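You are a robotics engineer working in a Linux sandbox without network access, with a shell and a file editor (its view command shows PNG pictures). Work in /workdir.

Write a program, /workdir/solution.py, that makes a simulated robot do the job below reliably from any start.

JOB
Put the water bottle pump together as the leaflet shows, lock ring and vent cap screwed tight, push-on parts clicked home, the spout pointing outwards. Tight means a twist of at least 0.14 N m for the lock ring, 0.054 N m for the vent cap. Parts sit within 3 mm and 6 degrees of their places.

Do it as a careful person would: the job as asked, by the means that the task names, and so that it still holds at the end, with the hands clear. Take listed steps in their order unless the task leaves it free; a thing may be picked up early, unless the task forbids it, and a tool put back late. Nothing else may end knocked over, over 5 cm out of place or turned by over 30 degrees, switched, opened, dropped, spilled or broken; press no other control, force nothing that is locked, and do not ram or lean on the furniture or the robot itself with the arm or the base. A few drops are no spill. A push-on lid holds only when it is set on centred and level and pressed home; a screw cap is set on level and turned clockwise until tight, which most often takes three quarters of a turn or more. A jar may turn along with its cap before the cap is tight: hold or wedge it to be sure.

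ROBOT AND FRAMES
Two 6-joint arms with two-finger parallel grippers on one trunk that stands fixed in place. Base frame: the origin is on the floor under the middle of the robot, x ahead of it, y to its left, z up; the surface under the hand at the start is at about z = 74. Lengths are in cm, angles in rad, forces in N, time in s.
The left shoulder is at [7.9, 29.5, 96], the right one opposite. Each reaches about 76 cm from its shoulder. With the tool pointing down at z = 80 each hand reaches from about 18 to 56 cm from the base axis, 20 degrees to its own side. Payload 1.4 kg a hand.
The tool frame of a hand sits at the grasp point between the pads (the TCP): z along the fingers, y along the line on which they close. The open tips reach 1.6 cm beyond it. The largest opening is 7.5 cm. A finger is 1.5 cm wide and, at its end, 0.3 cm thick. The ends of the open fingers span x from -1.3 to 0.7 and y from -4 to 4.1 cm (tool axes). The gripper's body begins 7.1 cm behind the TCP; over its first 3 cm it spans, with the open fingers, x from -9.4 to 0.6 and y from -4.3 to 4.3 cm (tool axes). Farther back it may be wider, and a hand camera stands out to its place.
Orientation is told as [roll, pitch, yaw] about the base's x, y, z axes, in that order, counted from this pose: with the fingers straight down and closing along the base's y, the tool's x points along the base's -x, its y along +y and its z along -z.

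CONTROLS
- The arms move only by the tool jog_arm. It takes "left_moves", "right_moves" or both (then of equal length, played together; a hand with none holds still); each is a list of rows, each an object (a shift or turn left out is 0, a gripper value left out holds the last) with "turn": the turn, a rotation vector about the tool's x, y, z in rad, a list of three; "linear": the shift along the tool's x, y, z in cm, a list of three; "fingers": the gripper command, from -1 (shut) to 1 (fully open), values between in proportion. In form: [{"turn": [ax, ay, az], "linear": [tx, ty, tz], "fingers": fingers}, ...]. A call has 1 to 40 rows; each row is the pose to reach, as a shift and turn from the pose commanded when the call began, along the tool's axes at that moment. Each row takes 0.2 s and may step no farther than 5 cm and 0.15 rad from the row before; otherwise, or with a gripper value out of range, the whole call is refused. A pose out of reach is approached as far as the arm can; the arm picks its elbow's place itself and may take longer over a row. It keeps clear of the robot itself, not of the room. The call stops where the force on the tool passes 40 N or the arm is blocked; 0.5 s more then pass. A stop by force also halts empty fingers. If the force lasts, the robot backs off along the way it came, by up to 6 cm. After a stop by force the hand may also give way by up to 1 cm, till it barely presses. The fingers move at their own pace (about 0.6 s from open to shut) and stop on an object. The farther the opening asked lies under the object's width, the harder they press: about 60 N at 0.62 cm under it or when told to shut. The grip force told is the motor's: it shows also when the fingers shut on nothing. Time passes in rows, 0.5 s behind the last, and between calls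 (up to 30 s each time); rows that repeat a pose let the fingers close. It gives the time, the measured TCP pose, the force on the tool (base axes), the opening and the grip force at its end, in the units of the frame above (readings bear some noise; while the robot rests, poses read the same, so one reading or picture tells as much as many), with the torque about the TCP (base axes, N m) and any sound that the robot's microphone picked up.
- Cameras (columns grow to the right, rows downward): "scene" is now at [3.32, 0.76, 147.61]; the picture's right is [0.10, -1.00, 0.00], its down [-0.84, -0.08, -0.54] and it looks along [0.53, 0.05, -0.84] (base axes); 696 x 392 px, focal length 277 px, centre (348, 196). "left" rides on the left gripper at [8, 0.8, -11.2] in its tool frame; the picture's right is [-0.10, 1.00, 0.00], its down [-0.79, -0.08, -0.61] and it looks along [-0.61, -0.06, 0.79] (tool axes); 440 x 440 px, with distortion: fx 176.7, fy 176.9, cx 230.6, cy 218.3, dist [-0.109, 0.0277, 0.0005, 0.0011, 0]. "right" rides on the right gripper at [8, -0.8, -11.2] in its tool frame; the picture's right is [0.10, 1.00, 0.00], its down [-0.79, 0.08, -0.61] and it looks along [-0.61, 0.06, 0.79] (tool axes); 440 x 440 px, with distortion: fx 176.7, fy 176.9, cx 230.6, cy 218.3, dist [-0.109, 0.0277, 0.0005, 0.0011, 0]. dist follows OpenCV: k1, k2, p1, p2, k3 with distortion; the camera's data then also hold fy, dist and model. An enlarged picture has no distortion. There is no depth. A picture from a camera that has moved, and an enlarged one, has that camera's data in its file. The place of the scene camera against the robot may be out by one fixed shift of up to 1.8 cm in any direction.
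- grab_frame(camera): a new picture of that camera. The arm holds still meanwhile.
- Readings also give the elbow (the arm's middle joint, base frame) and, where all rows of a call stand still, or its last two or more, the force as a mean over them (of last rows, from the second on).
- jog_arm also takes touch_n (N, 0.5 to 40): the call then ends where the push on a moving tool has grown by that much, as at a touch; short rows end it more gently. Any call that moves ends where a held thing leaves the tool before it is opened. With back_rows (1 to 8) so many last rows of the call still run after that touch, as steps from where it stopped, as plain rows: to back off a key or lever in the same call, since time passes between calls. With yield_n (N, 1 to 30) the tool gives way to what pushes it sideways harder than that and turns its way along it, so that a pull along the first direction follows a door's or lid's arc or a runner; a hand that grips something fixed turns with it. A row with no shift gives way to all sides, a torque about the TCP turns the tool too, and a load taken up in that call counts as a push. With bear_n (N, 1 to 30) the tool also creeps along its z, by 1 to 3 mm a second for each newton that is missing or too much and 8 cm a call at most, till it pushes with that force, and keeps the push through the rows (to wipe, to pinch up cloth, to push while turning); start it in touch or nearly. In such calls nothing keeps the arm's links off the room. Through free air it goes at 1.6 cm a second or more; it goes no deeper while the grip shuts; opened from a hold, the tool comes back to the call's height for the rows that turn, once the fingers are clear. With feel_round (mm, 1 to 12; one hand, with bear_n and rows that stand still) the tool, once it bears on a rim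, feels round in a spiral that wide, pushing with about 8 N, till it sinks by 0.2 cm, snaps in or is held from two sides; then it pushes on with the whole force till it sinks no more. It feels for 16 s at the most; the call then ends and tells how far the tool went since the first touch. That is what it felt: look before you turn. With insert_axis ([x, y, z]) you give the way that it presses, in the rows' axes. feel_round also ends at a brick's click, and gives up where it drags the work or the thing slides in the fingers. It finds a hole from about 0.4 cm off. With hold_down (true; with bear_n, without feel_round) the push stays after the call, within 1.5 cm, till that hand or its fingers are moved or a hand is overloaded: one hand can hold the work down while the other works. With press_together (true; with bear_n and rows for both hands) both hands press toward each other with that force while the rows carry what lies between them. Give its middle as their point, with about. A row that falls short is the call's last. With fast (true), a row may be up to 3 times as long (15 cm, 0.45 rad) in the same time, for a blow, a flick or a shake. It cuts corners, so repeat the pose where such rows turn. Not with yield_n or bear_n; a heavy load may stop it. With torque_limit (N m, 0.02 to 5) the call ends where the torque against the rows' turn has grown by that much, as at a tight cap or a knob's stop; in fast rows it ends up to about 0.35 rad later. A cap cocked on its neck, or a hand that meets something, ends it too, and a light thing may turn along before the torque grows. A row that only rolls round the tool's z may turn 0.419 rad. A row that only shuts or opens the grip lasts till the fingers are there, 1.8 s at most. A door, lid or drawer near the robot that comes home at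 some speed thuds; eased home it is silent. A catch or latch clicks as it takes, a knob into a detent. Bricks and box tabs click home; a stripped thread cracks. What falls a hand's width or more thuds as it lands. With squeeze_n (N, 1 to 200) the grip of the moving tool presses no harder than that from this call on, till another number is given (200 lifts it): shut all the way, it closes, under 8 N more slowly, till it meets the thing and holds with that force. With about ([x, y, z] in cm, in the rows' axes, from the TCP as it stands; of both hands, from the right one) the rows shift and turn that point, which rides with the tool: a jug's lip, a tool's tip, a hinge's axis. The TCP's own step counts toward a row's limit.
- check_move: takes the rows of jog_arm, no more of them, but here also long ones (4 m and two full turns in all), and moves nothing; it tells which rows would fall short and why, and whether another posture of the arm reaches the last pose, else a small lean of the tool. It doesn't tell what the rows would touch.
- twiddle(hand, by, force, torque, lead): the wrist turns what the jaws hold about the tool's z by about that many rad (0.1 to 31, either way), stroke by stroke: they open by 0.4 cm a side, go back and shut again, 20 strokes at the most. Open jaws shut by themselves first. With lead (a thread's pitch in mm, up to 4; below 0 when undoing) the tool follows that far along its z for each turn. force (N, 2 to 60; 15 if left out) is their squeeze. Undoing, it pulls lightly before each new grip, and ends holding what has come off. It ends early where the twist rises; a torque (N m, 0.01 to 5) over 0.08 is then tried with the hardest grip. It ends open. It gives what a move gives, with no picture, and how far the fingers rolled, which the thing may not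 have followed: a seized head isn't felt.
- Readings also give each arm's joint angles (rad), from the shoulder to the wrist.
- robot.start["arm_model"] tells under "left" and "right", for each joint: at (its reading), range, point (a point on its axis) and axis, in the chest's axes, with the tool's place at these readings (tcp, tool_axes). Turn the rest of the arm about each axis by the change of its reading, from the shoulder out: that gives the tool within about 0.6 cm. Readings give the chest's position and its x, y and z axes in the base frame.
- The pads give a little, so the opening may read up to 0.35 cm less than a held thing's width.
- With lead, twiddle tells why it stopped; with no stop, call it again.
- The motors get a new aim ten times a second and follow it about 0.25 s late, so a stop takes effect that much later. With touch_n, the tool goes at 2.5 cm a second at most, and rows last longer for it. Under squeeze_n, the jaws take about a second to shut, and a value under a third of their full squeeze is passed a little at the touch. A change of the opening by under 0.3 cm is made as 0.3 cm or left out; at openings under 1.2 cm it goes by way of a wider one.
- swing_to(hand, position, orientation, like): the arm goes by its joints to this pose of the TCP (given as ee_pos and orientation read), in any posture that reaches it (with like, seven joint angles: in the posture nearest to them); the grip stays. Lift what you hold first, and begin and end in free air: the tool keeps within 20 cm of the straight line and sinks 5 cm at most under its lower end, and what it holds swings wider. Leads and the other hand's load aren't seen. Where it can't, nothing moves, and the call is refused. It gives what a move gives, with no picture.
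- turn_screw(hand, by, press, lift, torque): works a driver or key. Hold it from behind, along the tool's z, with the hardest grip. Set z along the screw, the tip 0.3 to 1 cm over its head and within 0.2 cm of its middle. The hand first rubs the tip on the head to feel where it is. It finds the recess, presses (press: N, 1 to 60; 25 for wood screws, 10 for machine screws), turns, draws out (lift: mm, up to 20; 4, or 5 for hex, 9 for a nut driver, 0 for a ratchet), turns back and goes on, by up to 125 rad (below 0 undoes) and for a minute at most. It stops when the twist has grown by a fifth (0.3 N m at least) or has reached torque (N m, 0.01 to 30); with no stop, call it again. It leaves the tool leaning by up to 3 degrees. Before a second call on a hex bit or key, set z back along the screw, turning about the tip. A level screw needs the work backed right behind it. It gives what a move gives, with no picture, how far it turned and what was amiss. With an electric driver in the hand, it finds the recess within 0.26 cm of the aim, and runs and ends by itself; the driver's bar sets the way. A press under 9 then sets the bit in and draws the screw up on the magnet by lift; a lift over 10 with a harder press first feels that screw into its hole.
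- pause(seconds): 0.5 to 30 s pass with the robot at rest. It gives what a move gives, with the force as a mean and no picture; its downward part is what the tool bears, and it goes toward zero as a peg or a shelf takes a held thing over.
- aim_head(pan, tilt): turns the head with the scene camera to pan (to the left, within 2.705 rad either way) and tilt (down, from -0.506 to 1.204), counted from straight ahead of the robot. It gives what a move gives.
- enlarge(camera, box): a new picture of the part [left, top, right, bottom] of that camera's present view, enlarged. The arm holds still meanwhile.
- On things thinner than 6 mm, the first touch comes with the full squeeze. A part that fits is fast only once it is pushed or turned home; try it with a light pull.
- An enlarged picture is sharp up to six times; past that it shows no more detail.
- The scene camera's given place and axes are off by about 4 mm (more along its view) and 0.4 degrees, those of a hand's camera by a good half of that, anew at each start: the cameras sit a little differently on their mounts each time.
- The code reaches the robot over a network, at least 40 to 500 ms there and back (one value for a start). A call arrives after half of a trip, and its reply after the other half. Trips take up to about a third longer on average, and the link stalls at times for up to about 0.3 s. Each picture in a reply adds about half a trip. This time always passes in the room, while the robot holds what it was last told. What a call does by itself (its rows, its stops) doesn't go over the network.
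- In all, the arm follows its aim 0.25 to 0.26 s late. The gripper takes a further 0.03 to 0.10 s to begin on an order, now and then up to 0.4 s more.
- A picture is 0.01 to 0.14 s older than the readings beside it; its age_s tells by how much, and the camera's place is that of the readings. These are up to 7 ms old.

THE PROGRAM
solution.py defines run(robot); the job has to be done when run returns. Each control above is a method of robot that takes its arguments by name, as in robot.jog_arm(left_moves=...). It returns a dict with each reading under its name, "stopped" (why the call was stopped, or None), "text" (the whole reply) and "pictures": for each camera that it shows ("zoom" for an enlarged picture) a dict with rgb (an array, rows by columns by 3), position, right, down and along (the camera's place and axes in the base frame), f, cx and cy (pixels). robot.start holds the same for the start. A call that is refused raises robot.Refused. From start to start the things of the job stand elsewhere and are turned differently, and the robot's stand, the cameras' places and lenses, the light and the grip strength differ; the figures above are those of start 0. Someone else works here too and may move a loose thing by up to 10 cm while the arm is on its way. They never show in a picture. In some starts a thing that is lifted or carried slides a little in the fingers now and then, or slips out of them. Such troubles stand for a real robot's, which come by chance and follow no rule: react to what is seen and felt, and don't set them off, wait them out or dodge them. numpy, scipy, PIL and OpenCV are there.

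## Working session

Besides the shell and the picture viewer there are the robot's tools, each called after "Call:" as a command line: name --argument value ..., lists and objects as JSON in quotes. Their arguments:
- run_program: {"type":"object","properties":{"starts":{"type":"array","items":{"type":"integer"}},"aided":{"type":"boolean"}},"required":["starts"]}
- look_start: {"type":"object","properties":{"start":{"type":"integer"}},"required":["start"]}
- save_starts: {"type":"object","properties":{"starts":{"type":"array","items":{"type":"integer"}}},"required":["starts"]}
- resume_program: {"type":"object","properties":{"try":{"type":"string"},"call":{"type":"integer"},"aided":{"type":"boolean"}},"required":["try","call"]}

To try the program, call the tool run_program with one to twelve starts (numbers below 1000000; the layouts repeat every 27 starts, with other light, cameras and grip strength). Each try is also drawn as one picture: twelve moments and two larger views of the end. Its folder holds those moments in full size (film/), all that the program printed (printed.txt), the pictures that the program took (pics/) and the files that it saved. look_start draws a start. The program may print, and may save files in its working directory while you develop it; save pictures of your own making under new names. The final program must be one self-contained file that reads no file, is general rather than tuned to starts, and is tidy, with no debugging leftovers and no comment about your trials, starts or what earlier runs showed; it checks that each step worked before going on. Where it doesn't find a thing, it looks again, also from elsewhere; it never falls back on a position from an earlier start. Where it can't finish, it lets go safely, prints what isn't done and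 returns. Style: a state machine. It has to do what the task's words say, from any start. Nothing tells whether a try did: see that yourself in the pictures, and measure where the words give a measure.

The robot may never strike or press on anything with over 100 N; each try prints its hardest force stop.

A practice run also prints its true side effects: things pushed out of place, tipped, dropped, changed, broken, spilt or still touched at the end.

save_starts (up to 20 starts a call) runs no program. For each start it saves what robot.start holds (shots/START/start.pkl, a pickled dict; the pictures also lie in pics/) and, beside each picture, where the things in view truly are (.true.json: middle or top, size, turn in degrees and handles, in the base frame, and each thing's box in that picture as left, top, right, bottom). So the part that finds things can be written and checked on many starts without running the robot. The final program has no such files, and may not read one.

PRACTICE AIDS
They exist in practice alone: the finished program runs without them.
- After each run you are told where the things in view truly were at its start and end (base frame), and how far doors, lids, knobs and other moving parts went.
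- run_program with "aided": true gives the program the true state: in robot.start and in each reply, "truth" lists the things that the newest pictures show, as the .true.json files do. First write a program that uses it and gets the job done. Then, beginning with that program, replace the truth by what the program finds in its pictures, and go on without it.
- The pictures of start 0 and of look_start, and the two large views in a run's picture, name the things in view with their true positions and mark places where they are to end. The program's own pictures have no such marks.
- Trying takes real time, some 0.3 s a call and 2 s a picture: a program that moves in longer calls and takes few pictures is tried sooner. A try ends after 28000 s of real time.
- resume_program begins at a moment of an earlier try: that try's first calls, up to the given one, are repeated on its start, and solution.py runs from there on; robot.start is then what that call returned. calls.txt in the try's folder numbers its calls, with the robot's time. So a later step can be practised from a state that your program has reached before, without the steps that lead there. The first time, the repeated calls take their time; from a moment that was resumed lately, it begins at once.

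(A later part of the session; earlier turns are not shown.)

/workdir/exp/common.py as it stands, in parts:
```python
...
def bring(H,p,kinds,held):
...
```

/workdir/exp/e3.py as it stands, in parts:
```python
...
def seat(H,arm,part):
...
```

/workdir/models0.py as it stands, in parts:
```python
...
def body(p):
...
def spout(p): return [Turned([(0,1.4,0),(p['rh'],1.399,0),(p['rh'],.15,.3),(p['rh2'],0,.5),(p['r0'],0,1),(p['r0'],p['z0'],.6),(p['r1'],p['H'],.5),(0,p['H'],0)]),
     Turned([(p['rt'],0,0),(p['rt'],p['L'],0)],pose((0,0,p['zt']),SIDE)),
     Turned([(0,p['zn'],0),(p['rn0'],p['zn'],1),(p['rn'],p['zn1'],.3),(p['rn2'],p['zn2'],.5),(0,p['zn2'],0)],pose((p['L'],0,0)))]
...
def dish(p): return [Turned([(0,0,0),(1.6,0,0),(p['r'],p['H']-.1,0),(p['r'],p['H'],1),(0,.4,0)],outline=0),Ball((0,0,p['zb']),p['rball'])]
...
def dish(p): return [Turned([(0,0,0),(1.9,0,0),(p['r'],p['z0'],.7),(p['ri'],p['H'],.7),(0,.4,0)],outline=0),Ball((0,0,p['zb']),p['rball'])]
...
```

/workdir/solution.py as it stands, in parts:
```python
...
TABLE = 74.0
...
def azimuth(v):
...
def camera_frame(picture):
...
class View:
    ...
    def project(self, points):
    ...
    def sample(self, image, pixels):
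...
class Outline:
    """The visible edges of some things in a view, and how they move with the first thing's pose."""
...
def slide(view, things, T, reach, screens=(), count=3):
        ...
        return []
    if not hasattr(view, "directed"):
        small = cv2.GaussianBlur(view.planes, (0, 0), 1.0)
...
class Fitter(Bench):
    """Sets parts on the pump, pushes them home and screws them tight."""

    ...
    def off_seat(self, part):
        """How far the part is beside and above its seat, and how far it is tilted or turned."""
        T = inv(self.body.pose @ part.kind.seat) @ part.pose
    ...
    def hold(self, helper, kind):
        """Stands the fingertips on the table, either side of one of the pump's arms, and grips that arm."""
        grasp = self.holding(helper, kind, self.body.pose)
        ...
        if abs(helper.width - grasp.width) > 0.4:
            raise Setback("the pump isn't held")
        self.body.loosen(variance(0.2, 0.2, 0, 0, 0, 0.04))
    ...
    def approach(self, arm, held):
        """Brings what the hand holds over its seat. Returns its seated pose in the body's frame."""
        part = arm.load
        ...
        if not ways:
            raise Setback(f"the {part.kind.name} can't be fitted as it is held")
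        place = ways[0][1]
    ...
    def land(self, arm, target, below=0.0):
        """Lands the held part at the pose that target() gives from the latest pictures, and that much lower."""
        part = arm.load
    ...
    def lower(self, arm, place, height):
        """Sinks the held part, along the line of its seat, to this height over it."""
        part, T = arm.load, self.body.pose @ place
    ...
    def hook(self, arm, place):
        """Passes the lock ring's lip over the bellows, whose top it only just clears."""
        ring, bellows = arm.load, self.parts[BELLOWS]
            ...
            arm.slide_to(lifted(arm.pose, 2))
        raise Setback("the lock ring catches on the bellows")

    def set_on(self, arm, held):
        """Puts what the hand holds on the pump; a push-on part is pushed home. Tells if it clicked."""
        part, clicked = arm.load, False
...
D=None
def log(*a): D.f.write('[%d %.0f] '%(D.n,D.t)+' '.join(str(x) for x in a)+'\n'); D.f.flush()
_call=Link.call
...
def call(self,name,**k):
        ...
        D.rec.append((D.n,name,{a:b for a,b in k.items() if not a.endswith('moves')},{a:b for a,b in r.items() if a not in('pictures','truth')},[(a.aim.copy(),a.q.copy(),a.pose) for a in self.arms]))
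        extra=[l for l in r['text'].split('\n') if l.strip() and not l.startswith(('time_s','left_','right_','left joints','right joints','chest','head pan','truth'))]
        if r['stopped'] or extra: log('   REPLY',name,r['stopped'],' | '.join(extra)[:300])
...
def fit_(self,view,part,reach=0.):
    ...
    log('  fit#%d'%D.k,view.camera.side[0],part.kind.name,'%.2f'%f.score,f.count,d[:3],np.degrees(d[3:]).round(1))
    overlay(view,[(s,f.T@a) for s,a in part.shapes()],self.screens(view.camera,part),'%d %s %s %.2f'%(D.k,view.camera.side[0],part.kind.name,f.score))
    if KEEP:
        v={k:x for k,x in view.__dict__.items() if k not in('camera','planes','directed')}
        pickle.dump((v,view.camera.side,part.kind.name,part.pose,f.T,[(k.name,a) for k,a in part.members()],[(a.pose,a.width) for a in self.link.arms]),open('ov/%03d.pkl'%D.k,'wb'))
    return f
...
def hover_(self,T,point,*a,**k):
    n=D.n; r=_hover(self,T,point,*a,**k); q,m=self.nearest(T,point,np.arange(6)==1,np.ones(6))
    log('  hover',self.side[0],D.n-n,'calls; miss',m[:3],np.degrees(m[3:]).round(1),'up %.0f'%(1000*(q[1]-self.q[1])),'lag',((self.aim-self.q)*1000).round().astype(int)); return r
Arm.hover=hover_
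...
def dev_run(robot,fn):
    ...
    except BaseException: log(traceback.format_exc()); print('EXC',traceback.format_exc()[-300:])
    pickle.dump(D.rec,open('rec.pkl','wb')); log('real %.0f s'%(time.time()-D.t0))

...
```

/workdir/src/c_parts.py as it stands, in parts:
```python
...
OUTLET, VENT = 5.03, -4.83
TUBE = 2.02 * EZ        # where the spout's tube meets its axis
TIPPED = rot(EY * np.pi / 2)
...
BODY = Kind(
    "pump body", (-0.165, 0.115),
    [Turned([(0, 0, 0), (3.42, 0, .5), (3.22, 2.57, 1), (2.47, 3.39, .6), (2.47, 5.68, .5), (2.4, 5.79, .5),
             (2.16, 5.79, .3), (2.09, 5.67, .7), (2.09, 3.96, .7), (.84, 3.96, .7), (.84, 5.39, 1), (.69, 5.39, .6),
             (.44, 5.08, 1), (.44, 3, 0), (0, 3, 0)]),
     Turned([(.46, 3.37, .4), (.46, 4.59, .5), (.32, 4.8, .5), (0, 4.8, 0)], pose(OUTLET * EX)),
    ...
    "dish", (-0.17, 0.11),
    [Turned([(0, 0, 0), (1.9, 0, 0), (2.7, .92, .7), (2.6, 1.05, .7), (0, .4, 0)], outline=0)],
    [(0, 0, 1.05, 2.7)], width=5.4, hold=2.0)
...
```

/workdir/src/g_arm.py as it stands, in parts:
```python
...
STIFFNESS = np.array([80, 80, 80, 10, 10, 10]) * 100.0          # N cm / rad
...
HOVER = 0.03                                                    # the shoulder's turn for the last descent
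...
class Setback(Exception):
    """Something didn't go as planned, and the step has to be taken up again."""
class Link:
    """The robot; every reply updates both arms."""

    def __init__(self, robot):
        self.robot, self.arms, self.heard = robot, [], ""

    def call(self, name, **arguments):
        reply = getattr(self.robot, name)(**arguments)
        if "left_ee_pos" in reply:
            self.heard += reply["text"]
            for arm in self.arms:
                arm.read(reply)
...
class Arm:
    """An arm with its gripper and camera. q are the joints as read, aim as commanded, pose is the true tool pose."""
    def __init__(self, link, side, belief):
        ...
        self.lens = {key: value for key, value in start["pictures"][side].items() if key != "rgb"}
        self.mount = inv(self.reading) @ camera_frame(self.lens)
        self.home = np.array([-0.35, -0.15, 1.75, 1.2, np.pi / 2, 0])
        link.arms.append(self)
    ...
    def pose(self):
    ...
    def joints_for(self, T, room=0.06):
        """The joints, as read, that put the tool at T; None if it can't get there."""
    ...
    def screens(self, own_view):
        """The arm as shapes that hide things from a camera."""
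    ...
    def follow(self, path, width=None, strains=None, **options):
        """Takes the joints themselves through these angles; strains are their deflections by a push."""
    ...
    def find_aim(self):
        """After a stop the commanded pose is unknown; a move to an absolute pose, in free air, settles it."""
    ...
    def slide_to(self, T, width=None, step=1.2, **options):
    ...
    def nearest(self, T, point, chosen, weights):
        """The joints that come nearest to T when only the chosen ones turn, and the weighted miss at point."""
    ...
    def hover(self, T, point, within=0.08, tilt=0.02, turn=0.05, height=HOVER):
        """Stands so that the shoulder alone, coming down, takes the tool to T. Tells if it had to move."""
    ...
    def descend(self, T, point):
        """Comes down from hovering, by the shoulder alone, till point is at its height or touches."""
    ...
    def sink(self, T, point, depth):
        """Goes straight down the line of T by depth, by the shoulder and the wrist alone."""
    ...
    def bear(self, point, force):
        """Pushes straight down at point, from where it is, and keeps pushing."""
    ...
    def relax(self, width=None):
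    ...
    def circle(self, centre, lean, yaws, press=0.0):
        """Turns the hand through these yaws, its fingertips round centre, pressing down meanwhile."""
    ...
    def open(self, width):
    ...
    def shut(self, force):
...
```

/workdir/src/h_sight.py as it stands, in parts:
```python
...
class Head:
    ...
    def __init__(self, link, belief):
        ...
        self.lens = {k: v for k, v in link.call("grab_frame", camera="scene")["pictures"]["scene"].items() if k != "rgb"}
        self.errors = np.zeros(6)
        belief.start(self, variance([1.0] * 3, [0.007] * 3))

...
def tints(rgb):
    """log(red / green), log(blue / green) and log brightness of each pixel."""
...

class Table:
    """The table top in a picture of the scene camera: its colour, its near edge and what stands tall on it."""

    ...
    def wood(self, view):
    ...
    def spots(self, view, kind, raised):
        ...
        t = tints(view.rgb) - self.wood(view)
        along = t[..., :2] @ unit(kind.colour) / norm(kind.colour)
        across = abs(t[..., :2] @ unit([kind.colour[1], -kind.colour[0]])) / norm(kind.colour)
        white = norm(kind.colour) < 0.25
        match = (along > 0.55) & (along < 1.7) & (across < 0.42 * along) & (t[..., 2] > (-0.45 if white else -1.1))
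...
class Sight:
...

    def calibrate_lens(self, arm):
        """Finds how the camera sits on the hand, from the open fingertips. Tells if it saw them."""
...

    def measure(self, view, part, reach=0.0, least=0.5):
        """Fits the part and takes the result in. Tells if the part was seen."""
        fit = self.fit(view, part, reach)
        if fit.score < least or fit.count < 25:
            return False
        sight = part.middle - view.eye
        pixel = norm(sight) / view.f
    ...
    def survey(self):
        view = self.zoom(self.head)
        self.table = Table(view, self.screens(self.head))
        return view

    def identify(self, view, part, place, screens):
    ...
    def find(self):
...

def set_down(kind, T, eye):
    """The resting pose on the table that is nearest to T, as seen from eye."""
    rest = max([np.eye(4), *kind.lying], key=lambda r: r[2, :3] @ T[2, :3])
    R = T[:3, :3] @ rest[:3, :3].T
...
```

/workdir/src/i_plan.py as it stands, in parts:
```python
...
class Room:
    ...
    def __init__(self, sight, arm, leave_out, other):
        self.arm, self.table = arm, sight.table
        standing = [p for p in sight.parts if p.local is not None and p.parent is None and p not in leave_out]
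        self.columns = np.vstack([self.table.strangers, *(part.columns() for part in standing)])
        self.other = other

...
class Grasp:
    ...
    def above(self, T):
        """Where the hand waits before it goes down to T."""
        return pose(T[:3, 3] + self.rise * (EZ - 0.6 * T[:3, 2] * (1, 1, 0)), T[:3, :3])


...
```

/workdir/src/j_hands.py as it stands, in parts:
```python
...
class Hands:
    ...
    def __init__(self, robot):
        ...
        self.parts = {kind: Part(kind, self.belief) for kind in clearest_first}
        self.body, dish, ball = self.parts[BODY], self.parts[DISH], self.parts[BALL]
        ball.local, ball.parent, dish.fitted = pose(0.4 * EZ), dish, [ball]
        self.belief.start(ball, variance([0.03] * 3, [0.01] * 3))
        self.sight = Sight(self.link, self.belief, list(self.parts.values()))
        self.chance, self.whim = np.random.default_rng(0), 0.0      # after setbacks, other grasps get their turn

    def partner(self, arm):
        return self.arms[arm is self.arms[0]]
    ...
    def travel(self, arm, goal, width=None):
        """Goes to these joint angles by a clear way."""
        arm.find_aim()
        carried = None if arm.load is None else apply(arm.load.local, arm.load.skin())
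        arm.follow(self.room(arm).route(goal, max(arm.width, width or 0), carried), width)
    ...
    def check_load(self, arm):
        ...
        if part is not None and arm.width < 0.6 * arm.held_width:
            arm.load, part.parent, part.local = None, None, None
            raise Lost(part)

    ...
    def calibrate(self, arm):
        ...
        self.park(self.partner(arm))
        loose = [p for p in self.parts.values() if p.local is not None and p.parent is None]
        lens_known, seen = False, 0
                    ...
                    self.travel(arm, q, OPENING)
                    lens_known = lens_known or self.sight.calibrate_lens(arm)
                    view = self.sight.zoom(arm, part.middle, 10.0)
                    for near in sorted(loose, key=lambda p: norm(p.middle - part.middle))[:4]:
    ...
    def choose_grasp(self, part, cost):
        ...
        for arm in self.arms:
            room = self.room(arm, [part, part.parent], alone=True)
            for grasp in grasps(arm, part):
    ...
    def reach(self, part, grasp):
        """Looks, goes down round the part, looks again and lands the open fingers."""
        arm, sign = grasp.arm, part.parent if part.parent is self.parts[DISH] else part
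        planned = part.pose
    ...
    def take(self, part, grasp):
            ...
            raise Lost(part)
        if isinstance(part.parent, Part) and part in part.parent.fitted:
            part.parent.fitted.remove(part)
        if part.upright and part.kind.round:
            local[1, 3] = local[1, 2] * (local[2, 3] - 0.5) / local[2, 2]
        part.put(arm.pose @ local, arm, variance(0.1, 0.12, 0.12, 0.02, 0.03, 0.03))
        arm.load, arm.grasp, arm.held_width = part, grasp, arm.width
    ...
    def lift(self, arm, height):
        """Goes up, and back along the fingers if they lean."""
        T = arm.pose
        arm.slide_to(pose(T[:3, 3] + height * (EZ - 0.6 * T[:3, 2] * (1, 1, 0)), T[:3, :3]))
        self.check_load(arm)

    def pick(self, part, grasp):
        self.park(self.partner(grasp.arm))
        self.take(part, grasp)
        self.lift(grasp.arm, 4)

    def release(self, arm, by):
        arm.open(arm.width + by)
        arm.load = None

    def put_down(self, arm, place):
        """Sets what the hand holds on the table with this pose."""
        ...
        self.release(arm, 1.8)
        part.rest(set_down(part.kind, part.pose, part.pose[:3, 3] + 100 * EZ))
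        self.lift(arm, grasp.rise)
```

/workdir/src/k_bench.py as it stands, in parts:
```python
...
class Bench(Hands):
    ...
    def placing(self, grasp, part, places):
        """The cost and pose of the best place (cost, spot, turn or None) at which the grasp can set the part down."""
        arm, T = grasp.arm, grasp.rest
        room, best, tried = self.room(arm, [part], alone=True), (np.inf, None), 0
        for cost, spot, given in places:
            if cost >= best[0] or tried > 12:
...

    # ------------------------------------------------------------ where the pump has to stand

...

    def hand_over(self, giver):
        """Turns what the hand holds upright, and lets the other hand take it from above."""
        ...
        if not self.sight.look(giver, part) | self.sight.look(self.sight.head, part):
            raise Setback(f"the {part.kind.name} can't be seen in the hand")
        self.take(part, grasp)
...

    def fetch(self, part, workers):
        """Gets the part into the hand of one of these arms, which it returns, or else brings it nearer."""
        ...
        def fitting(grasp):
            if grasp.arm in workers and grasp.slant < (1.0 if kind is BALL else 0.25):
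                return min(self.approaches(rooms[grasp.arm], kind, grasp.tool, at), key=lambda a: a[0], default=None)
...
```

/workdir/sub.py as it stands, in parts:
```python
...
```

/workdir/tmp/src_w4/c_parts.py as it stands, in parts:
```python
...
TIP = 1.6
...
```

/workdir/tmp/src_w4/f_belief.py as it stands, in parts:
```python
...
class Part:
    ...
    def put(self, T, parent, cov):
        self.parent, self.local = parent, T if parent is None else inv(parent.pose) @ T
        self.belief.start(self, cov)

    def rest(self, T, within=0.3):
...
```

```bash
cd /workdir; cat > src/l_fit.py <<'E'


# ---------------------------------------------------------------- fitting parts

PUSH_ON = (CAGE, PIPE, SPOUT, TOP)
PUSHES = (16, 24, 30, 34)               # N
TIGHT = {RING: 0.14, CAP: 0.054}        # N m
THREAD_TURN = 6 * np.pi
SLIPPING_GRIP = 23                      # N; the pads slip on a tight ring or cap before its thread suffers


class Fitter(Bench):
    """Sets parts on the pump, pushes them home and screws them tight."""

    holder = None

    def look_at_both(self, camera, part):
        seen = self.sight.look(camera, self.body, least=0.45)
        return self.sight.look(camera, part, least=0.45) and seen

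    def off_seat(self, part):
        """How far the part is beside and above its seat, and how far it is tilted or turned."""
        T = inv(self.body.pose @ part.kind.seat) @ part.pose
        if part.kind is BALL:
            return norm(apply(T, BALL.middle)[:2]), (apply(T, BALL.middle) - BALL.middle)[2], 0.0
        return norm(T[:2, 3]), T[2, 3], angle_between(T[:3, 2], EZ) if part.kind.round else norm(rotvec(T[:3, :3]))

    # ------------------------------------------------------------ holding the pump

    def hold(self, helper, kind):
        """Stands the fingertips on the table, either side of one of the pump's arms, and grips that arm."""
        if self.holder is None:
            grasp = self.holding(helper, kind, self.body.pose)
            self.reach(self.body, grasp)
            self.holder, helper.grasp = helper, grasp
            helper.bear(apply(helper.pose, (FINGER_EDGE, 0, TIP)), 12)
            helper.shut(200)
            self.body.loosen(variance(0.2, 0.2, 0, 0, 0, 0.05))
            if abs(helper.width - grasp.width) > 0.4:
                raise Setback("the pump isn't held")

    def let_go(self):
        helper, self.holder = self.holder, None
        if helper is not None:
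            helper.open(helper.grasp.opening)
            helper.relax()
            self.body.loosen(variance(0.2, 0.2, 0, 0, 0, 0.04))
            self.lift(helper, helper.grasp.rise)

    # ------------------------------------------------------------ setting a part on

    def approach(self, arm):
        """Brings what the hand holds over its seat. Returns its seated pose in the body's frame."""
        part = arm.load
        room = self.work_room(arm, part.kind, self.body.pose)
        ways = room and list(self.approaches(room, part.kind, inv(part.local), self.body.pose))
        if not ways:
            raise Setback(f"the {part.kind.name} can't be fitted as it is held")
        place = min(ways, key=lambda way: way[0])[1]
        self.travel(arm, arm.joints_for(lifted(self.body.pose @ place, part.kind.entry + 4) @ inv(part.local), 0.03))
        return place

    def land(self, arm, target, below=0.0):
        """Lands the held part at the pose that target() gives from the latest pictures, and that much lower."""
        part = arm.load

        def look():
            if not self.sight.look(arm, self.body, least=0.45):
                raise Lost(self.body)
            self.check_load(arm)
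            if not self.sight.look(arm, part, least=0.45):
                raise Setback(f"the {part.kind.name} can't be seen in the hand")

        look()
        arm.slide_to(lifted(target(), 1.5) @ inv(part.local))
        for attempt in range(5):
            T = lifted(target(), -below / 2)
            if not arm.hover(T @ inv(part.local), T[:3, 3], 0.05 + 0.02 * attempt, height=HOVER + below / 60) and attempt:
                break
            look()
            if attempt == 0:
                self.look_at_both(self.sight.head, part)
        T = lifted(target(), -below)
        arm.descend(T @ inv(part.local), T[:3, 3])

    def lower(self, arm, place, height):
        """Sinks the held part, along the line of its seat, to this height over it."""
        part, T = arm.load, self.body.pose @ place
        for _ in range(4):
            depth = self.off_seat(part)[1] - height
            if depth > 0.1:
                middle = lifted(T, height + max(depth - 1.3, 0))
                arm.sink(middle @ inv(part.local), middle[:3, 3], min(depth, 1.3))

    def push(self, arm, point, forces=PUSHES):
        """Pushes down harder and harder, until something clicks home."""
        for force in forces:
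            if not self.link.clicked:
                arm.bear(point, force)
                arm.relax()

    def hook(self, arm, place):
        """Passes the lock ring's lip over the bellows, whose top it only just clears."""
        ring, bellows = arm.load, self.parts[BELLOWS]
        shift = -0.03 * unit((arm.chain.points[0] - bellows.middle) * (1, 1, 0))

        def target():
            return pose(apply(bellows.pose, 6.15 * EZ) + shift - 1.55 * EZ, (self.body.pose @ place)[:3, :3])

        for _ in range(5):
            self.land(arm, target, below=0.7)
            before = ring.local.copy()
            self.look_at_both(arm, ring)
            pivot = gap(ring.local, before)[3:]
            if (inv(bellows.pose) @ ring.pose)[2, 3] + 1.55 < 5.75 and norm(pivot) < 0.04:
                return
            arm.slide_to(lifted(arm.pose, 2))
        raise Setback("the lock ring catches on the bellows")

    def leave(self, arm):
        """Lets the part go where it is on the pump; all but the push-on parts then drop into place."""
        part = arm.load
        T, kind = part.pose, part.kind
        if kind not in PUSH_ON:
            T = lifted(self.body.pose @ kind.seat, kind.thread)
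        self.release(arm, 1.2)
        part.put(T, self.body, variance(0.12, 0.12, 0.4, 0.06, 0.06, 0.05))

    def set_on(self, arm):
        """Puts what the hand holds on the pump; a push-on part is pushed home."""
        part, self.link.clicked = arm.load, False
        kind, place = part.kind, self.approach(arm)
        if kind is RING:
            self.hook(arm, place)
            self.lower(arm, place, 1.4)
        else:
            if kind.brace:
                self.hold(self.partner(arm), kind)
            self.land(arm, lambda: lifted(self.body.pose @ place, kind.entry))
        if kind is BELLOWS:
            self.lower(arm, place, 0.0)
        if kind in (*PUSH_ON, CAP):
            self.lower(arm, place, kind.entry - 0.4)
        if kind in PUSH_ON:
            arm.shut(200)
            self.push(arm, part.pose[:3, 3])
        self.leave(arm)

    def press(self, arm, part):
        """Presses on the top of a part that stands proud, with the fingertips; those for the seal straddle the boss."""
        kind, at = part.kind, self.body.pose
        if kind.brace:
            self.hold(self.partner(arm), kind)
        top = (kind.bulk[kind.bulk[:, 0] == 0, 2].max() + max(self.off_seat(part)[1], 0)) * EZ
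        tool = tip_at(top, tool_axes(np.pi, kind.lean))
        ways = list(self.approaches(self.work_room(arm, kind, at) or self.room(arm), kind, tool, at))
        if not ways:
            raise Setback(f"the {kind.name} can't be reached")
        place = min(ways, key=lambda way: way[0] + self.whim * self.chance.random())[1]
        grasp = Grasp(arm, self.body, at, at @ place @ tool, 0.0)
        grasp.opening = 2.3 if kind is SEAL else 0.0
        self.reach(self.body, grasp)
        self.push(arm, apply(arm.pose, TIP * EZ), (24, 32, 36) if kind in PUSH_ON else (5,))
        part.put(self.body.pose @ kind.seat, self.body, variance(0.12, 0.12, 0.4, 0.06, 0.06, 0.1))

    # ------------------------------------------------------------ screwing

    def stroke(self, arm, part, lean, yaws, grip):
        """Turns back with open fingers, grips the part if asked, turns clockwise and opens. Returns the twist."""
        centre, opening = part.pose[:3, 3] + (part.kind.hold - TIP) * EZ, min(part.kind.width + 1.5, OPENING)
        now = np.mean(yaws) + wrap(tool_yaw(arm.pose) - np.mean(yaws))
        arm.circle(centre, lean, np.linspace(now, yaws[0], 2 + int(abs(now - yaws[0]) / 0.1))[1:])
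        if grip:
            arm.shut(SLIPPING_GRIP)
            if abs(arm.width - part.kind.width) > 0.4:
                raise Setback(f"the fingers miss the {part.kind.name}")
        arm.circle(centre, lean, yaws, 3.0 * grip)
        twist = (arm.q - arm.aim)[5] * STIFFNESS[5] / 100
        arm.relax(opening)
        return twist

    def screw(self, arm, part):
        """Turns the ring or cap on until it stops, and the twist shows twice running that it is tight."""
        kind = part.kind
        if self.holder is None:
            self.park(arm)
            self.hold(self.partner(arm), kind)
        grasp, lean, yaws = self.turning(arm, kind, self.body.pose)
        if len(yaws) < 4:
            raise Setback(f"no room to turn the {kind.name}")
        self.reach(self.body, grasp)
        twists, span = [self.stroke(arm, part, lean, yaws, grip=False)], np.ptp(yaws)
        for _ in range(4 + int(1.4 * THREAD_TURN / span)):
            twists.append(self.stroke(arm, part, lean, yaws, grip=True))
            if min(twists[-2:]) > min(np.median(twists), twists[0] + 0.04) + 1.8 * TIGHT[kind]:
                return
            part.local[2, 3] = max(part.local[2, 3] - kind.thread * span / THREAD_TURN, kind.seat[2, 3])
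        raise Setback(f"the {kind.name} doesn't get tight")
E
cat > src/m_job.py <<'E'


# ---------------------------------------------------------------- the job

PATIENCE = 45       # states gone through for one part before giving up


class Job(Fitter):
    """The state machine: each state does one thing and returns the next state.

    wake -> survey -> fetch -> fit -> check [-> tighten -> check] -> advance -> survey ... -> finish
    A check that fails leads to mend, a setback anywhere to recover, and too many of them to give_up."""

    def __init__(self, robot):
        super().__init__(robot)
        self.todo, self.uncalibrated = list(STEPS), list(self.arms)
        self.worker, self.tight, self.visits, self.mendings = None, False, 0, 0

    @property
    def part(self):
        return self.parts[self.todo[0]]

    def work(self, state):
        while state is not None:
            self.visits += 1
            try:
                state = state() if self.visits <= PATIENCE else self.give_up()
            except (Setback, self.link.robot.Refused) as trouble:
                print(f"{state.__name__}: {trouble}")
                self.whim = min(self.whim + 0.7, 3.0)
                state = self.recover

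    def wake(self):
        """Clears the view, finds the parts and learns the arms' errors."""
        for arm in self.arms:
            arm.follow([arm.home], OPENING)
        self.sight.find()
        self.uncalibrated = [arm for arm in self.uncalibrated if not self.calibrate(arm)]
        return self.survey

    def survey(self):
        """Checks where things are, and searches for the pump and the next part if they have gone."""
        for arm in self.arms:
            self.park(arm)
        self.sight.find()
        for part in (self.body, self.parts[DISH] if self.part.parent is self.parts[DISH] else self.part):
            if not part.known and not self.seek(part):
                raise Setback(f"the {part.kind.name} is nowhere to be seen")
        if self.uncalibrated and self.whim > 0:
            self.calibrate(self.uncalibrated.pop())
            return self.survey
        return self.fetch

    def fetch(self):
        """Gets the pump to a place where the step can be done, and the part into the hand that does it."""
        workers = self.station(self.part.kind)
        if workers and self.part.parent is self.body:
            self.worker = workers[0]
            return self.check
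        self.worker = workers and self.bring(self.part, workers)
        return self.fit if self.worker else self.survey

    def fit(self):
        self.set_on(self.worker)
        return self.check

    def check(self):
        """Looks whether the part sits in its place."""
        part, kind = self.part, self.part.kind
        seen = self.inspect(self.worker, part)
        beside, above, tilt = self.off_seat(part)
        if kind in PUSH_ON and self.link.clicked and (kind.round or not seen or tilt < 0.08):
            return self.advance
        proud = kind.thread if not self.tight else 0.0
        if not seen or beside > 0.28 or tilt > 0.09 or not -0.4 < above < proud + 0.28:
            return self.mend
        if kind.thread and not self.tight:
            return self.tighten
        return self.mend if kind in PUSH_ON and self.mendings == 0 else self.advance

    def tighten(self):
        self.screw(self.worker, self.part)
        self.tight = True
        self.part.loosen(variance(0, 0, 0.3, 0, 0, 0))
        return self.check

    def mend(self):
        """Presses a part that stands proud, and takes one that is out of place up again."""
        part, kind = self.part, self.part.kind
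        beside, above, tilt = self.off_seat(part)
        self.mendings += 1
        if self.mendings % 4 == 0:
            part.parent = part.local = None
            raise Lost(part)
        if kind is SEAL or (kind in (*PUSH_ON, BELLOWS) and beside < 0.3 and tilt < 0.09 and self.mendings % 4 < 3):
            self.press(self.worker, part)
            return self.check
        self.withdraw(self.worker)
        self.let_go()
        self.tight = False
        self.worker = self.bring(part, [self.worker])
        return self.fit if self.worker else self.survey

    def advance(self):
        """Counts the part as fitted, and clears the hands."""
        part = self.part
        if part.kind not in (BELLOWS, SPOUT):
            part.put(self.body.pose @ part.kind.seat, self.body, variance([0.03] * 3, [0.01] * 3))
        self.body.fitted.append(part)
        self.todo.pop(0)
        self.link.clicked, self.tight, self.visits, self.mendings, self.whim = False, False, 0, 0, 0.0
        self.withdraw(self.worker)
        self.park(self.worker)
        self.let_go()
        return self.survey if self.todo else self.finish

    def recover(self):
        """Gets both hands clear and empty."""
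        for arm in self.arms:
            part = arm.load
            if part is not None and part.upright and self.body.known and part is not self.body:
                beside, above, _ = self.off_seat(part)
                if beside < 0.5 and above < part.kind.entry - 0.3:
                    self.leave(arm)
        for arm in sorted(self.arms, key=lambda arm: -arm.pose[2, 3]):
            if arm is not self.holder:
                self.withdraw(arm)
        self.let_go()
        for arm in sorted(self.arms, key=lambda arm: arm.load is not None):
            if arm.load is None:
                self.park(arm)
            else:
                self.put_away(arm)
        if self.sight.table is None:
            return self.wake
        return self.survey if self.todo else self.finish

    def finish(self):
        for arm in self.arms:
            self.park(arm)
        print("The pump is put together.")

    def give_up(self):
        try:
            self.recover()
        except (Setback, self.link.robot.Refused) as trouble:
            print(f"give_up: {trouble}")
        print("Not done: " + (", ".join(kind.name for kind in self.todo) or "clearing the hands"))


def run(robot):
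    job = Job(robot)
    job.work(job.wake)
E
python - <<'E'
from sub import sub
sub('src/k_bench.py',"def fetch(self, part, workers):","def bring(self, part, workers):")
f='src/g_arm.py'
sub(f,"self.robot, self.arms, self.heard = robot, [], \"\"","self.robot, self.arms, self.clicked = robot, [], False")
sub(f,"""            self.heard += reply["text"]
""","""            self.clicked |= bool(re.search("heard:.*(snap|click)", reply["text"]))
""")
sub(f,'"""The robot; every reply updates both arms."""','"""The robot; every reply updates both arms, and a click that is heard is noted."""')
E
```

```text
(no output)
```

```bash
cd /workdir; python - <<'E'
from sub import sub
f='src/f_belief.py'
sub(f,"""    @property
    def middle(self):""","""    @property
    def loose(self):
        \"\"\"Whether it stands about, on the table or on the pump, neither carried nor counted as fitted.\"\"\"
        on_part = isinstance(self.parent, Part) and self.parent.loose and self not in self.parent.fitted
        return self.local is not None and (self.parent is None or on_part)

    @property
    def middle(self):""")
sub(f,"""        self.parent, self.local = parent, T if parent is None else inv(parent.pose) @ T
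        self.belief.start(self, cov)
""","""        self.attach(T if parent is None else inv(parent.pose) @ T, parent, cov)

    def attach(self, local, parent, cov):
        self.forget()
        self.parent, self.local = parent, local
        self.belief.start(self, cov)

    def forget(self):
        if isinstance(self.parent, Part) and self in self.parent.fitted:
            self.parent.fitted.remove(self)
        self.parent = self.local = None
""")
f='src/i_plan.py'
sub(f,"""        standing = [p for p in sight.parts if p.local is not None and p.parent is None and p not in leave_out]
        self.columns = np.vstack([self.table.strangers, *(part.columns() for part in standing)])
""","""        about = [p for p in sight.parts if p.loose and p not in leave_out and p.parent not in leave_out]
        self.columns = np.vstack([self.table.strangers, *(part.columns() for part in about)])
""")
f='src/j_hands.py'
sub(f,"""        self.body, dish, ball = self.parts[BODY], self.parts[DISH], self.parts[BALL]
        ball.local, ball.parent, dish.fitted = pose(0.4 * EZ), dish, [ball]
        self.belief.start(ball, variance([0.03] * 3, [0.01] * 3))
""","""        self.body, self.dish = self.parts[BODY], self.parts[DISH]
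        self.ball_in_dish()
""")
sub(f,"""    def partner(self, arm):""","""    def ball_in_dish(self):
        self.parts[BALL].attach(pose(DISH_FLOOR * EZ), self.dish, variance([0.03] * 3, [0.01] * 3))
        self.dish.fitted = [self.parts[BALL]]

    def partner(self, arm):""")
sub('src/c_parts.py',"TUBE = 2.02","DISH_FLOOR = 0.4\nTUBE = 2.02")
sub('src/c_parts.py',"(0, .4, 0)], outline=0)","(0, DISH_FLOOR, 0)], outline=0)")
sub(f,"""        arm.find_aim()
        carried""","""        if goal is None:
            raise Setback(f"out of the {arm.side} arm's reach")
        arm.find_aim()
        carried""")
sub(f,"""            arm.load, part.parent, part.local = None, None, None
""","""            arm.load = None
            part.forget()
""")
sub(f,"loose = [p for p in self.parts.values() if p.local is not None and p.parent is None]","loose = [p for p in self.parts.values() if p.loose]")
sub(f,"""                    lens_known = lens_known or self.sight.calibrate_lens(arm)
""","""                    if not lens_known:
                        arm.wood = self.sight.table.wood(self.sight.zoom(arm))
                        lens_known = self.sight.calibrate_lens(arm)
""")
sub(f,"room = self.room(arm, [part, part.parent], alone=True)","room = self.room(arm, [part, part.parent or part], alone=True)")
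sub(f,"part.parent if part.parent is self.parts[DISH] else part","self.dish if part.parent is self.dish else part")
sub(f,"""        if isinstance(part.parent, Part) and part in part.parent.fitted:
            part.parent.fitted.remove(part)
""","")
sub(f,"part.put(arm.pose @ local, arm, variance(0.1, 0.12, 0.12, 0.02, 0.03, 0.03))","part.attach(local, arm, variance(0.1, 0.12, 0.12, 0.02, 0.03, 0.03))")
sub(f,"""    def pick(self, part, grasp):
        self.park(self.partner(grasp.arm))
        self.take(part, grasp)
        self.lift(grasp.arm, 4)
""","""    def withdraw(self, arm):
        \"\"\"Eases off, opens a hand that carries nothing, and takes it up over the things round it.\"\"\"
        if arm.strain.any():
            arm.relax()
        if arm.load is None and arm.grip_force > 2:
            arm.open(arm.width + 1.5)
        T, columns = arm.pose, self.room(arm).columns
        lowest = apply(T, [TIP * EZ, *(apply(arm.load.local, arm.load.skin()) if arm.load else [])])[:, 2].min()
        near = np.linalg.norm(columns[:, :2] - T[:2, 3], axis=1) < columns[:, 2] + 5
        height = max(columns[near, 3].max(initial=0) + 1.5, TABLE + 4) - lowest
        while height > 0.5 and arm.line(drawn_up(T, height)) is None:
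            height -= 1
        if height > 0.5:
            self.lift(arm, height)

    def pick(self, part, grasp):
        self.park(self.partner(grasp.arm))
        self.take(part, grasp)
        self.withdraw(grasp.arm)
""")
sub(f,"""        \"\"\"Goes up, and back along the fingers if they lean.\"\"\"
        T = arm.pose
        arm.slide_to(pose(T[:3, 3] + height * (EZ - 0.6 * T[:3, 2] * (1, 1, 0)), T[:3, :3]))
""","""        arm.slide_to(drawn_up(arm.pose, height))
""")
sub('src/i_plan.py',"""        return pose(T[:3, 3] + self.rise * (EZ - 0.6 * T[:3, 2] * (1, 1, 0)), T[:3, :3])
""","""        return drawn_up(T, self.rise)


def drawn_up(T, height):
    \"\"\"A tool pose moved up, and back along the fingers if they lean.\"\"\"
    return pose(T[:3, 3] + height * (EZ - 0.6 * T[:3, 2] * (1, 1, 0)), T[:3, :3])
""")
sub(f,"""        part.rest(set_down(part.kind, part.pose, part.pose[:3, 3] + 100 * EZ))
        self.lift(arm, grasp.rise)
""","""        part.rest(set_down(part.kind, part.pose))
        if part.kind is BALL and self.dish.known and norm((part.middle - self.dish.middle)[:2]) < 2:
            self.ball_in_dish()
        self.lift(arm, grasp.rise)

    def view(self, arms, point, distance):
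        \"\"\"Takes one of these arms to where its camera sees the point, and returns it; None if none gets there.\"\"\"
        for lean in (0.1, 0.4, 0.7):
            for arm in sorted(arms, key=lambda arm: norm(arm.chain.points[0] - point)):
                for turn in self.whim * self.chance.uniform(-0.4, 0.4) + np.array([0, 0.6, -0.6]):
                    q = self.viewpoint(arm, point, turn, lean, distance)
                    if q is not None:
                        self.travel(arm, q, OPENING)
                        return arm
        return None

    def seek(self, part):
        \"\"\"Searches for a part with the hands' cameras: on the pump, in the dish and all over the table.\"\"\"
        homes = [(self.dish, pose(DISH_FLOOR * EZ))] * (part.kind is BALL) + [(self.body, part.kind.seat)]
        for parent, at in homes if part.kind in STEPS else []:
            arm = self.view(self.arms, parent.middle, 25.0) if parent.known else None
            if arm is not None:
                self.sight.look(arm, parent)
                part.attach(at, parent, variance(0.5, 0.5, 0.3 + part.kind.entry / 2, 0.12, 0.12, 0.2))
                seen = self.sight.look(arm, part, least=0.55)
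                self.park(arm)
                if seen:
                    if parent is self.dish:
                        self.ball_in_dish()
                    return True
                part.forget()
        for arm in self.arms:
            for x, y in ((38, 8), (38, 32), (60, 32), (60, 8)):
                if not part.known and self.view([arm], np.array([x, arm.sign * y, TABLE]), 34.0):
                    self.sight.search(part, self.sight.zoom(arm), [])
            self.park(arm)
        return part.known
""")
f='src/h_sight.py'
sub(f,"""def set_down(kind, T, eye):
    \"\"\"The resting pose on the table that is nearest to T, as seen from eye.\"\"\"
""","""def set_down(kind, T, eye=None):
    \"\"\"The resting pose on the table that is nearest to T, as seen from eye or from straight above.\"\"\"
    eye = T[:3, 3] + EZ if eye is None else eye
""")
sub(f,"""        if fit.score < least or fit.count < 25:
            return False
""","""        if fit.score < least or fit.count < 25 or (isinstance(part.parent, Part) and not self.tinted(view, part, fit.T)):
            return False
""")
sub(f,"""    def measure(self, view""","""    def tinted(self, view, part, T):
        \"\"\"Whether the picture has the part's colour along its outline at pose T.\"\"\"
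        line = Outline(view, [(part.kind.shape, T)], self.screens(view.camera, part))
        beside = line.pixels[:, None] + np.array([-4, 4])[:, None] * line.across[:, None]
        along, across = likeness(view.sample(tints(view.rgb), beside) - view.camera.wood, part.kind)
        return ((along > 0.4) & (across < 0.6 * along)).any(1).mean() > 0.3

    def measure(self, view""")
sub(f,"""        along = t[..., :2] @ unit(kind.colour) / norm(kind.colour)
        across = abs(t[..., :2] @ unit([kind.colour[1], -kind.colour[0]])) / norm(kind.colour)
""","""        along, across = likeness(t, kind)
""")
sub(f,"""class Table:
""","""def likeness(tint, kind):
    \"\"\"How far tints go towards a kind's colour and beside it, as shares of that colour.\"\"\"
    a, b = kind.colour / (kind.colour @ kind.colour)
    return tint[..., :2] @ (a, b), abs(tint[..., :2] @ (b, -a))


class Table:
""")
sub(f,"""        self.table = Table(view, self.screens(self.head))
""","""        self.table = Table(view, self.screens(self.head))
        self.head.wood = self.table.wood(view)
""")
sub(f,"        self.errors = np.zeros(6)\n","        self.errors, self.wood = np.zeros(6), np.zeros(3)\n")
sub('src/g_arm.py',"        self.mount = inv(self.reading) @ camera_frame(self.lens)\n","        self.mount, self.wood = inv(self.reading) @ camera_frame(self.lens), np.zeros(3)\n")
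f='src/k_bench.py'
sub(f,"""        arm, T = grasp.arm, grasp.rest
        room, best, tried = self.room(arm, [part], alone=True), (np.inf, None), 0
""","""        arm, T = grasp.arm, set_down(part.kind, grasp.rest)
        room, best, tried = self.room(arm, [part, self.dish if part.kind is BALL else part], True), (np.inf, None), 0
""")
sub(f,"""    # ------------------------------------------------------------ where the pump has""","""    def put_away(self, arm):
        \"\"\"Sets down what the hand holds, where it came from if that is still free.\"\"\"
        part, grasp = arm.load, arm.grasp
        origin = apply(grasp.rest, part.kind.middle)
        origin[2] = TABLE + (min(grasp.rest[2, 3] - TABLE, DISH_FLOOR) if part.kind is BALL else 0)
        found = self.placing(grasp, part, [(-3, origin, 0.0)] + [(*place, None) for place in self.staging(part, arm)])
        if found is None:
            raise Setback(f"nowhere to put the {part.kind.name}")
        self.put_down(arm, found[1])

    # ------------------------------------------------------------ where the pump has""")
sub(f,"""        kind, at = part.kind, self.body.pose
        rooms = {arm: self.work_room(arm, kind, at) for arm in workers}
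""","""        kind, at = part.kind, self.body.pose
        rooms = {arm: self.work_room(arm, kind, at) for arm in (self.arms if kind is BALL else workers)}
""")
sub(f,"if grasp.arm in workers and grasp.slant","if grasp.arm in rooms and grasp.slant")
f='src/l_fit.py'
sub(f,"""    def off_seat(self, part):""","""    def inspect(self, arm, part):
        \"\"\"Looks at a part on the pump from where the hand is, and with the hand clear. Tells if it was seen.\"\"\"
        seen = False
        if norm(arm.pose[:3, 3] - part.middle) < 8:
            seen = self.look_at_both(arm, part)
            self.withdraw(arm)
        elif self.view([arm], part.middle, 22.0) is None:
            raise Setback(f"the {part.kind.name} can't be looked at")
        return self.look_at_both(arm, part) or seen

    def off_seat(self, part):""")
sub(f,"0.05 + 0.02 * attempt, height=HOVER + below / 60) and attempt:","0.05 + 0.02 * attempt, 0.02, turn, HOVER + below / 60) and attempt:")
sub(f,"""        part = arm.load

        def look():""","""        part, turn = arm.load, 0.05 if arm.load.kind.round else 0.015

        def look():""")
sub(f,"""    def screw(self, arm, part):""","""    def point_outwards(self, arm, spout):
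        self.hold(self.partner(arm), SPOUT)
        self.reach(self.body, Grasp(arm, self.body, self.body.pose, spout.pose @ from_above(SPOUT), SPOUT.width))
        yaw = tool_yaw(arm.pose)
        self.stroke(arm, spout, SPOUT.lean, yaw + np.linspace(0, wrap(azimuth(-self.body.pose[:3, 0]) - yaw), 4), True)
        spout.attach(SPOUT.seat, self.body, variance(0.05, 0.05, 0.05, 0.02, 0.02, 0.15))

    def screw(self, arm, part):""")
sub(f,"part.put(self.body.pose @ kind.seat, self.body, variance(0.12, 0.12, 0.4, 0.06, 0.06, 0.1))","part.attach(kind.seat, self.body, variance(0.12, 0.12, 0.4, 0.06, 0.06, 0.1))")
f='src/m_job.py'
sub(f,"self.parts[DISH] if self.part.parent is self.parts[DISH] else self.part","self.dish if self.part.parent is self.dish else self.part")
sub(f,"""        if kind in PUSH_ON and self.link.clicked and (kind.round or not seen or tilt < 0.08):
            return self.advance
""","""        if kind in PUSH_ON and self.link.clicked:
            if kind is SPOUT and seen and tilt > 0.07:
                self.point_outwards(self.worker, part)
                return self.check
            return self.advance
""")
sub(f,"self.mendings == 0 else","self.mendings < 2 else")
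sub(f,"            part.parent = part.local = None\n","            part.forget()\n")
sub(f,"part.put(self.body.pose @ part.kind.seat, self.body, variance([0.03] * 3, [0.01] * 3))","part.attach(part.kind.seat, self.body, variance([0.03] * 3, [0.01] * 3))")
sub(f,"""        for arm in sorted(self.arms, key=lambda arm: arm.load is not None):
            if arm.load is None:
                self.park(arm)
            else:
                self.put_away(arm)
        if self.sight.table is None:
            return self.wake
""","""        for arm in sorted(self.arms, key=lambda arm: arm.load is not None):
            if arm.load is not None:
                self.sight.find()
                self.put_away(arm)
            self.park(arm)
""")
sub(f,"""        \"\"\"Gets both hands clear and empty.\"\"\"
""","""        \"\"\"Gets both hands clear and empty.\"\"\"
        if self.sight.table is None:
            return self.wake
""")
sub(f,"""except (Setback, self.link.robot.Refused) as trouble:
                print(f"{state""","""except self.troubles as trouble:
                print(f"{state""")
sub(f,"except (Setback, self.link.robot.Refused) as trouble:","except self.troubles as trouble:")
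sub(f,"""        self.todo, self.uncalibrated""","""        self.troubles = (Setback, robot.Refused, ValueError)
        self.todo, self.uncalibrated""")
E
cat > exp/dev.py <<'E'


import pickle,time,traceback,os,builtins
np.set_printoptions(precision=2,suppress=True,linewidth=200)
LIMIT=2500
KEEP=False
class Dev:
    def __init__(s): s.f=open('log.txt','w'); s.n=0; s.k=0; s.t=0; s.truth={}; s.rec=[]; s.t0=time.time(); s.made=0; s.job=None
D=None
def log(*a): D.f.write('[%d %.0f] '%(D.n,D.t)+' '.join(str(x) for x in a)+'\n'); D.f.flush()
class TooLong(BaseException): pass
_call=Link.call
def call(self,name,**k):
    D.made+=1
    if D.made>LIMIT: raise TooLong()
    r=_call(self,name,**k); D.n+=1; D.t=r.get('time_s',D.t)
    for t in r.get('truth') or []: D.truth[t['name']]=t
    if 'left_ee_pos' in r:
        D.rec.append((D.n,name,{a:b for a,b in k.items() if not a.endswith('moves')},{a:b for a,b in r.items() if a not in('pictures','truth')},[(a.aim.copy(),a.q.copy(),a.pose) for a in self.arms]))
        extra=[l for l in r['text'].split('\n') if l.strip() and not l.startswith(('time_s','left_','right_','left joints','right joints','chest','head pan','truth'))]
        if r['stopped'] or extra: log('   REPLY',name,r['stopped'],' | '.join(extra)[:300])
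    return r
Link.call=call
def overlay(view,things,screens,label,size=260):
    im=(255*(view.rgb[:,:,::-1]/255.)**.75).astype(np.uint8); L=Outline(view,things,screens)
    u=np.vstack([view.project(things[0][1][:3,3])[None],L.pixels]); c=(u.min(0)+u.max(0))/2; w=max((u.max(0)-u.min(0)).max()/2*1.15+10,50)
    s=size/(2*w)*(1 if view.camera.side=='scene' else -1); M=np.array([[s,0,size/2-s*c[0]],[0,s,size/2-s*c[1]]])
    im=cv2.warpAffine(im,M,(size,size),flags=cv2.INTER_CUBIC if abs(s)>1 else cv2.INTER_AREA)
    for p in L.pixels@M[:,:2].T+M[:,2]: cv2.circle(im,tuple((p*16).round().astype(int).tolist()),6,(0,255,0),-1,cv2.LINE_AA,4)
    cv2.putText(im,label,(3,12),0,.42,(0,255,255),1,cv2.LINE_AA); os.makedirs('ov',exist_ok=True); cv2.imwrite('ov/%03d.jpg'%D.k,im)
_fit=Sight.fit
def fit_(self,view,part,reach=0.):
    f=_fit(self,view,part,reach); D.k+=1; d=gap(f.T,part.pose); D.fit=f
    log('  fit#%d'%D.k,view.camera.side[0],part.kind.name,'%.2f'%f.score,f.count,d[:3],np.degrees(d[3:]).round(1))
    overlay(view,[(s,f.T@a) for s,a in part.shapes()],self.screens(view.camera,part),'%d %s %s %.2f'%(D.k,view.camera.side[0],part.kind.name,f.score))
    if KEEP or f.score<.55:
        v={k:x for k,x in view.__dict__.items() if k not in('camera','planes','directed')}
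        pickle.dump((v,view.camera.side,part.kind.name,part.pose,f.T,[(k.name,a) for k,a in part.members()],[(a.pose,a.width) for a in self.link.arms]),open('ov/%03d.pkl'%D.k,'wb'))
    return f
Sight.fit=fit_
def show(x): return x.kind.name if isinstance(x,Part) else x.side if isinstance(x,(Arm,Head)) else '%s %.2f'%(x.arm.side,x.slant) if isinstance(x,Grasp) else x.name if isinstance(x,Kind) else '%.2f'%x if isinstance(x,float) else str(x) if isinstance(x,(bool,np.bool_)) else ' '.join(map(show,x)) if isinstance(x,(list,tuple)) and len(x)<4 else ''
def traced(cls,*names,after=False):
    for name in names:
        def wrap_(fn,name):
            def g(self,*a,**k):
                if not after: log(' '+name,*map(show,a))
                r=fn(self,*a,**k)
                if after: log(' '+name,*map(show,a),'->',show(r))
                return r
            g.__name__=name
            return g
        setattr(cls,name,wrap_(getattr(cls,name),name))
traced(Job,'take','put_down','move','hold','let_go','land','hook','hand_over','push','leave','press','seek','put_away','point_outwards')
traced(Job,'station','stroke','inspect','calibrate',after=True)
traced(Sight,'search','calibrate_lens',after=True)
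_tinted=Sight.tinted
def tinted_(self,*a):
    r=_tinted(self,*a)
    if not r: log('  NOT TINTED')
    return r
Sight.tinted=tinted_
def miss_of(arm,T,point):
    return np.r_[apply(arm.pose@inv(T),point)-point,np.degrees(gap(arm.pose,T)[3:])]
_hover=Arm.hover
def hover_(self,T,point,*a,**k):
    n=D.n; r=_hover(self,T,point,*a,**k); q,m=self.nearest(T,point,np.arange(6)==1,np.ones(6))
    log('  hover',self.side[0],D.n-n,'calls; miss',m[:3],np.degrees(m[3:]).round(1),'up %.0f'%(1000*(q[1]-self.q[1])),'lag',((self.aim-self.q)*1000).round().astype(int)); return r
Arm.hover=hover_
_desc=Arm.descend
def desc_(self,T,point,*a,**k):
    r=_desc(self,T,point,*a,**k); log('  descend',miss_of(self,T,point),'F',self.wrench.round()); return r
Arm.descend=desc_
def checkpoint(job,name):
    r,tr=job.link.robot,job.troubles; job.link.robot=job.troubles=None
    class P(pickle.Pickler):
        def persistent_id(s,o): return o.name if isinstance(o,Kind) else ('cls',o.__name__) if isinstance(o,type) and globals().get(o.__name__) is o else None
    os.makedirs('cp',exist_ok=True); tb=job.sight.table
    if tb is not None: cells=tb.cells; tb.cells=cells.astype(np.float32); tb.wall_distance=tb.wall_distance.astype(np.float32)
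    with open('cp/%s.pkl'%name,'wb') as f: P(f).dump((job,D.n))
    if tb is not None: tb.cells=cells
    job.link.robot,job.troubles=r,tr
def restore(robot,path):
    kinds={k.name:k for k in (BODY,DISH,*STEPS)}
    class U(pickle.Unpickler):
        def persistent_load(s,i): return kinds[i] if isinstance(i,str) else globals()[i[1]]
    job,D.n=U(open(path,'rb')).load(); job.link.robot=robot; job.troubles=(Setback,getattr(robot,'Refused',Setback),ValueError); return job
def state_(name):
    fn=getattr(Job,name)
    def g(self):
        if name in('survey','fetch','fit','check','tighten','mend','recover'): checkpoint(self,'%d_%s'%(D.n,name))
        log('STATE',name,self.todo[0].name if self.todo else '','real %.0f'%(time.time()-D.t0))
        try: r=fn(self)
        except Exception as e:
            log('TROUBLE',repr(e),' < '.join(f.name for f in traceback.extract_tb(e.__traceback__)[::-1] if f.name!='g')[:150])
            if not isinstance(e,Setback): log(traceback.format_exc())
            raise
        if name=='check' and self.part.known: log(' off seat %.2f %.2f %.3f'%self.off_seat(self.part),'clicked',self.link.clicked)
        if name=='wake': log(' parts',[(p.kind.name.split()[-1],p.middle[:2].round().astype(int).tolist() if p.known else None) for p in self.parts.values()])
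        return r
    g.__name__=name; setattr(Job,name,g)
for _n in 'wake survey fetch fit check tighten mend advance recover finish give_up'.split(): state_(_n)
def dev_run(robot,fn):
    global D
    D=Dev()
    for t in robot.start.get('truth') or []: D.truth[t['name']]=t
    try: fn(robot)
    except BaseException: log(traceback.format_exc()); print('EXC',traceback.format_exc()[-300:])
    pickle.dump(D.rec,open('rec.pkl','wb')); log('real %.0f s'%(time.time()-D.t0))
_run=run
def main(robot): _run(robot)
def run(robot): dev_run(robot,main)
E
cat > exp/e19.py <<'E'
def upgrade(H,done):
    H.__class__=Job; H.dish=H.parts[DISH]; H.chance,H.whim=np.random.default_rng(0),0.; H.link.clicked=False
    H.todo,H.uncalibrated,H.tight,H.visits,H.mendings=STEPS[done:],[],False,0,0
    H.sight.survey(); H.sight.table.strangers=np.zeros((0,4))
    for a in H.arms: a.wood=H.sight.table.wood(H.sight.zoom(a)) if a is H.arms[0] else H.arms[0].wood
def main(robot):
    H=restore(robot,'/workdir/runs/028_start0/cp_pipeon.pkl'); upgrade(H,6); H.worker=H.arms[0]; H.link.clicked=True
    H.work(H.check)
E
sed -i 's/^LIMIT=.*/LIMIT=400/' exp/dev.py; ./mk.sh exp/dev.py exp/e19.py; python -m pyflakes solution.py 2>&1 | head
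```

```text
python3.13: No module named pyflakes
```

Call:
resume_program --try "028_start0" --call 848 --aided false

```text
start 0: the program ran to its end; ended at 1454 s after 213 calls; force stops 0; side effects: none; picture: runs/030_start0/film.png
truly, at the start (base frame, cm): pump body middle [49.0, 1.4, 76.9], turned -98.0 degrees; seal ring middle [57.8, -2.6, 74.4], turned -31.0 degrees; valve ball middle [46.4, 17.2, 75.2], turned -120.0 degrees; bellows middle [34.6, 19.7, 77.6], turned 105.0 degrees; valve cage middle [47.1, 29.6, 75.3], turned 165.0 degrees; lock ring middle [50.5, -13.4, 74.9], turned 114.0 degrees; vent cap middle [42.8, -12.9, 74.8], turned 132.0 degrees; riser pipe middle [41.4, -2.6, 74.8], turned 158.0 degrees; spout middle [34.4, 1.0, 74.8], turned 129.0 degrees; press top middle [51.0, -25.9, 75.0], turned -49.0 degrees; new lamp disc middle [37.0, -50.0, 74.9], turned -90.0 degrees; small dish middle [46.4, 17.2, 74.5], turned -120.0 degrees; frosted lens middle [47.0, -47.0, 74.8], turned -90.0 degrees; spot lamp base middle [44.0, -65.0, 76.9], turned -90.0 degrees; reflector middle [55.0, -53.0, 75.2], turned -90.0 degrees; burnt lamp disc middle [33.0, -75.0, 74.9], turned -90.0 degrees
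truly, at the end (base frame, cm): pump body middle [39.2, -13.5, 76.9], turned -65.0 degrees; bellows middle [39.1, -13.3, 82.4], turned 161.0 degrees; lock ring middle [39.1, -13.4, 79.3], turned -114.0 degrees; vent cap middle [37.0, -9.0, 78.0], turned -36.0 degrees; riser pipe middle [41.2, -17.9, 80.4], turned 70.0 degrees; spout middle [42.5, -20.4, 83.6], turned -64.0 degrees; press top middle [39.1, -13.3, 86.0], turned 19.0 degrees; new lamp disc middle [37.0, -50.0, 74.9], turned -90.0 degrees; frosted lens middle [47.0, -47.0, 74.8], turned -90.0 degrees; small dish middle [46.4, 17.2, 74.5], turned -120.0 degrees; reflector middle [55.0, -53.0, 75.2], turned -90.0 degrees; spot lamp base middle [44.0, -65.0, 76.9], turned -90.0 degrees
fetch: the spout can't be handed over as it is held
The pump is put together.
```

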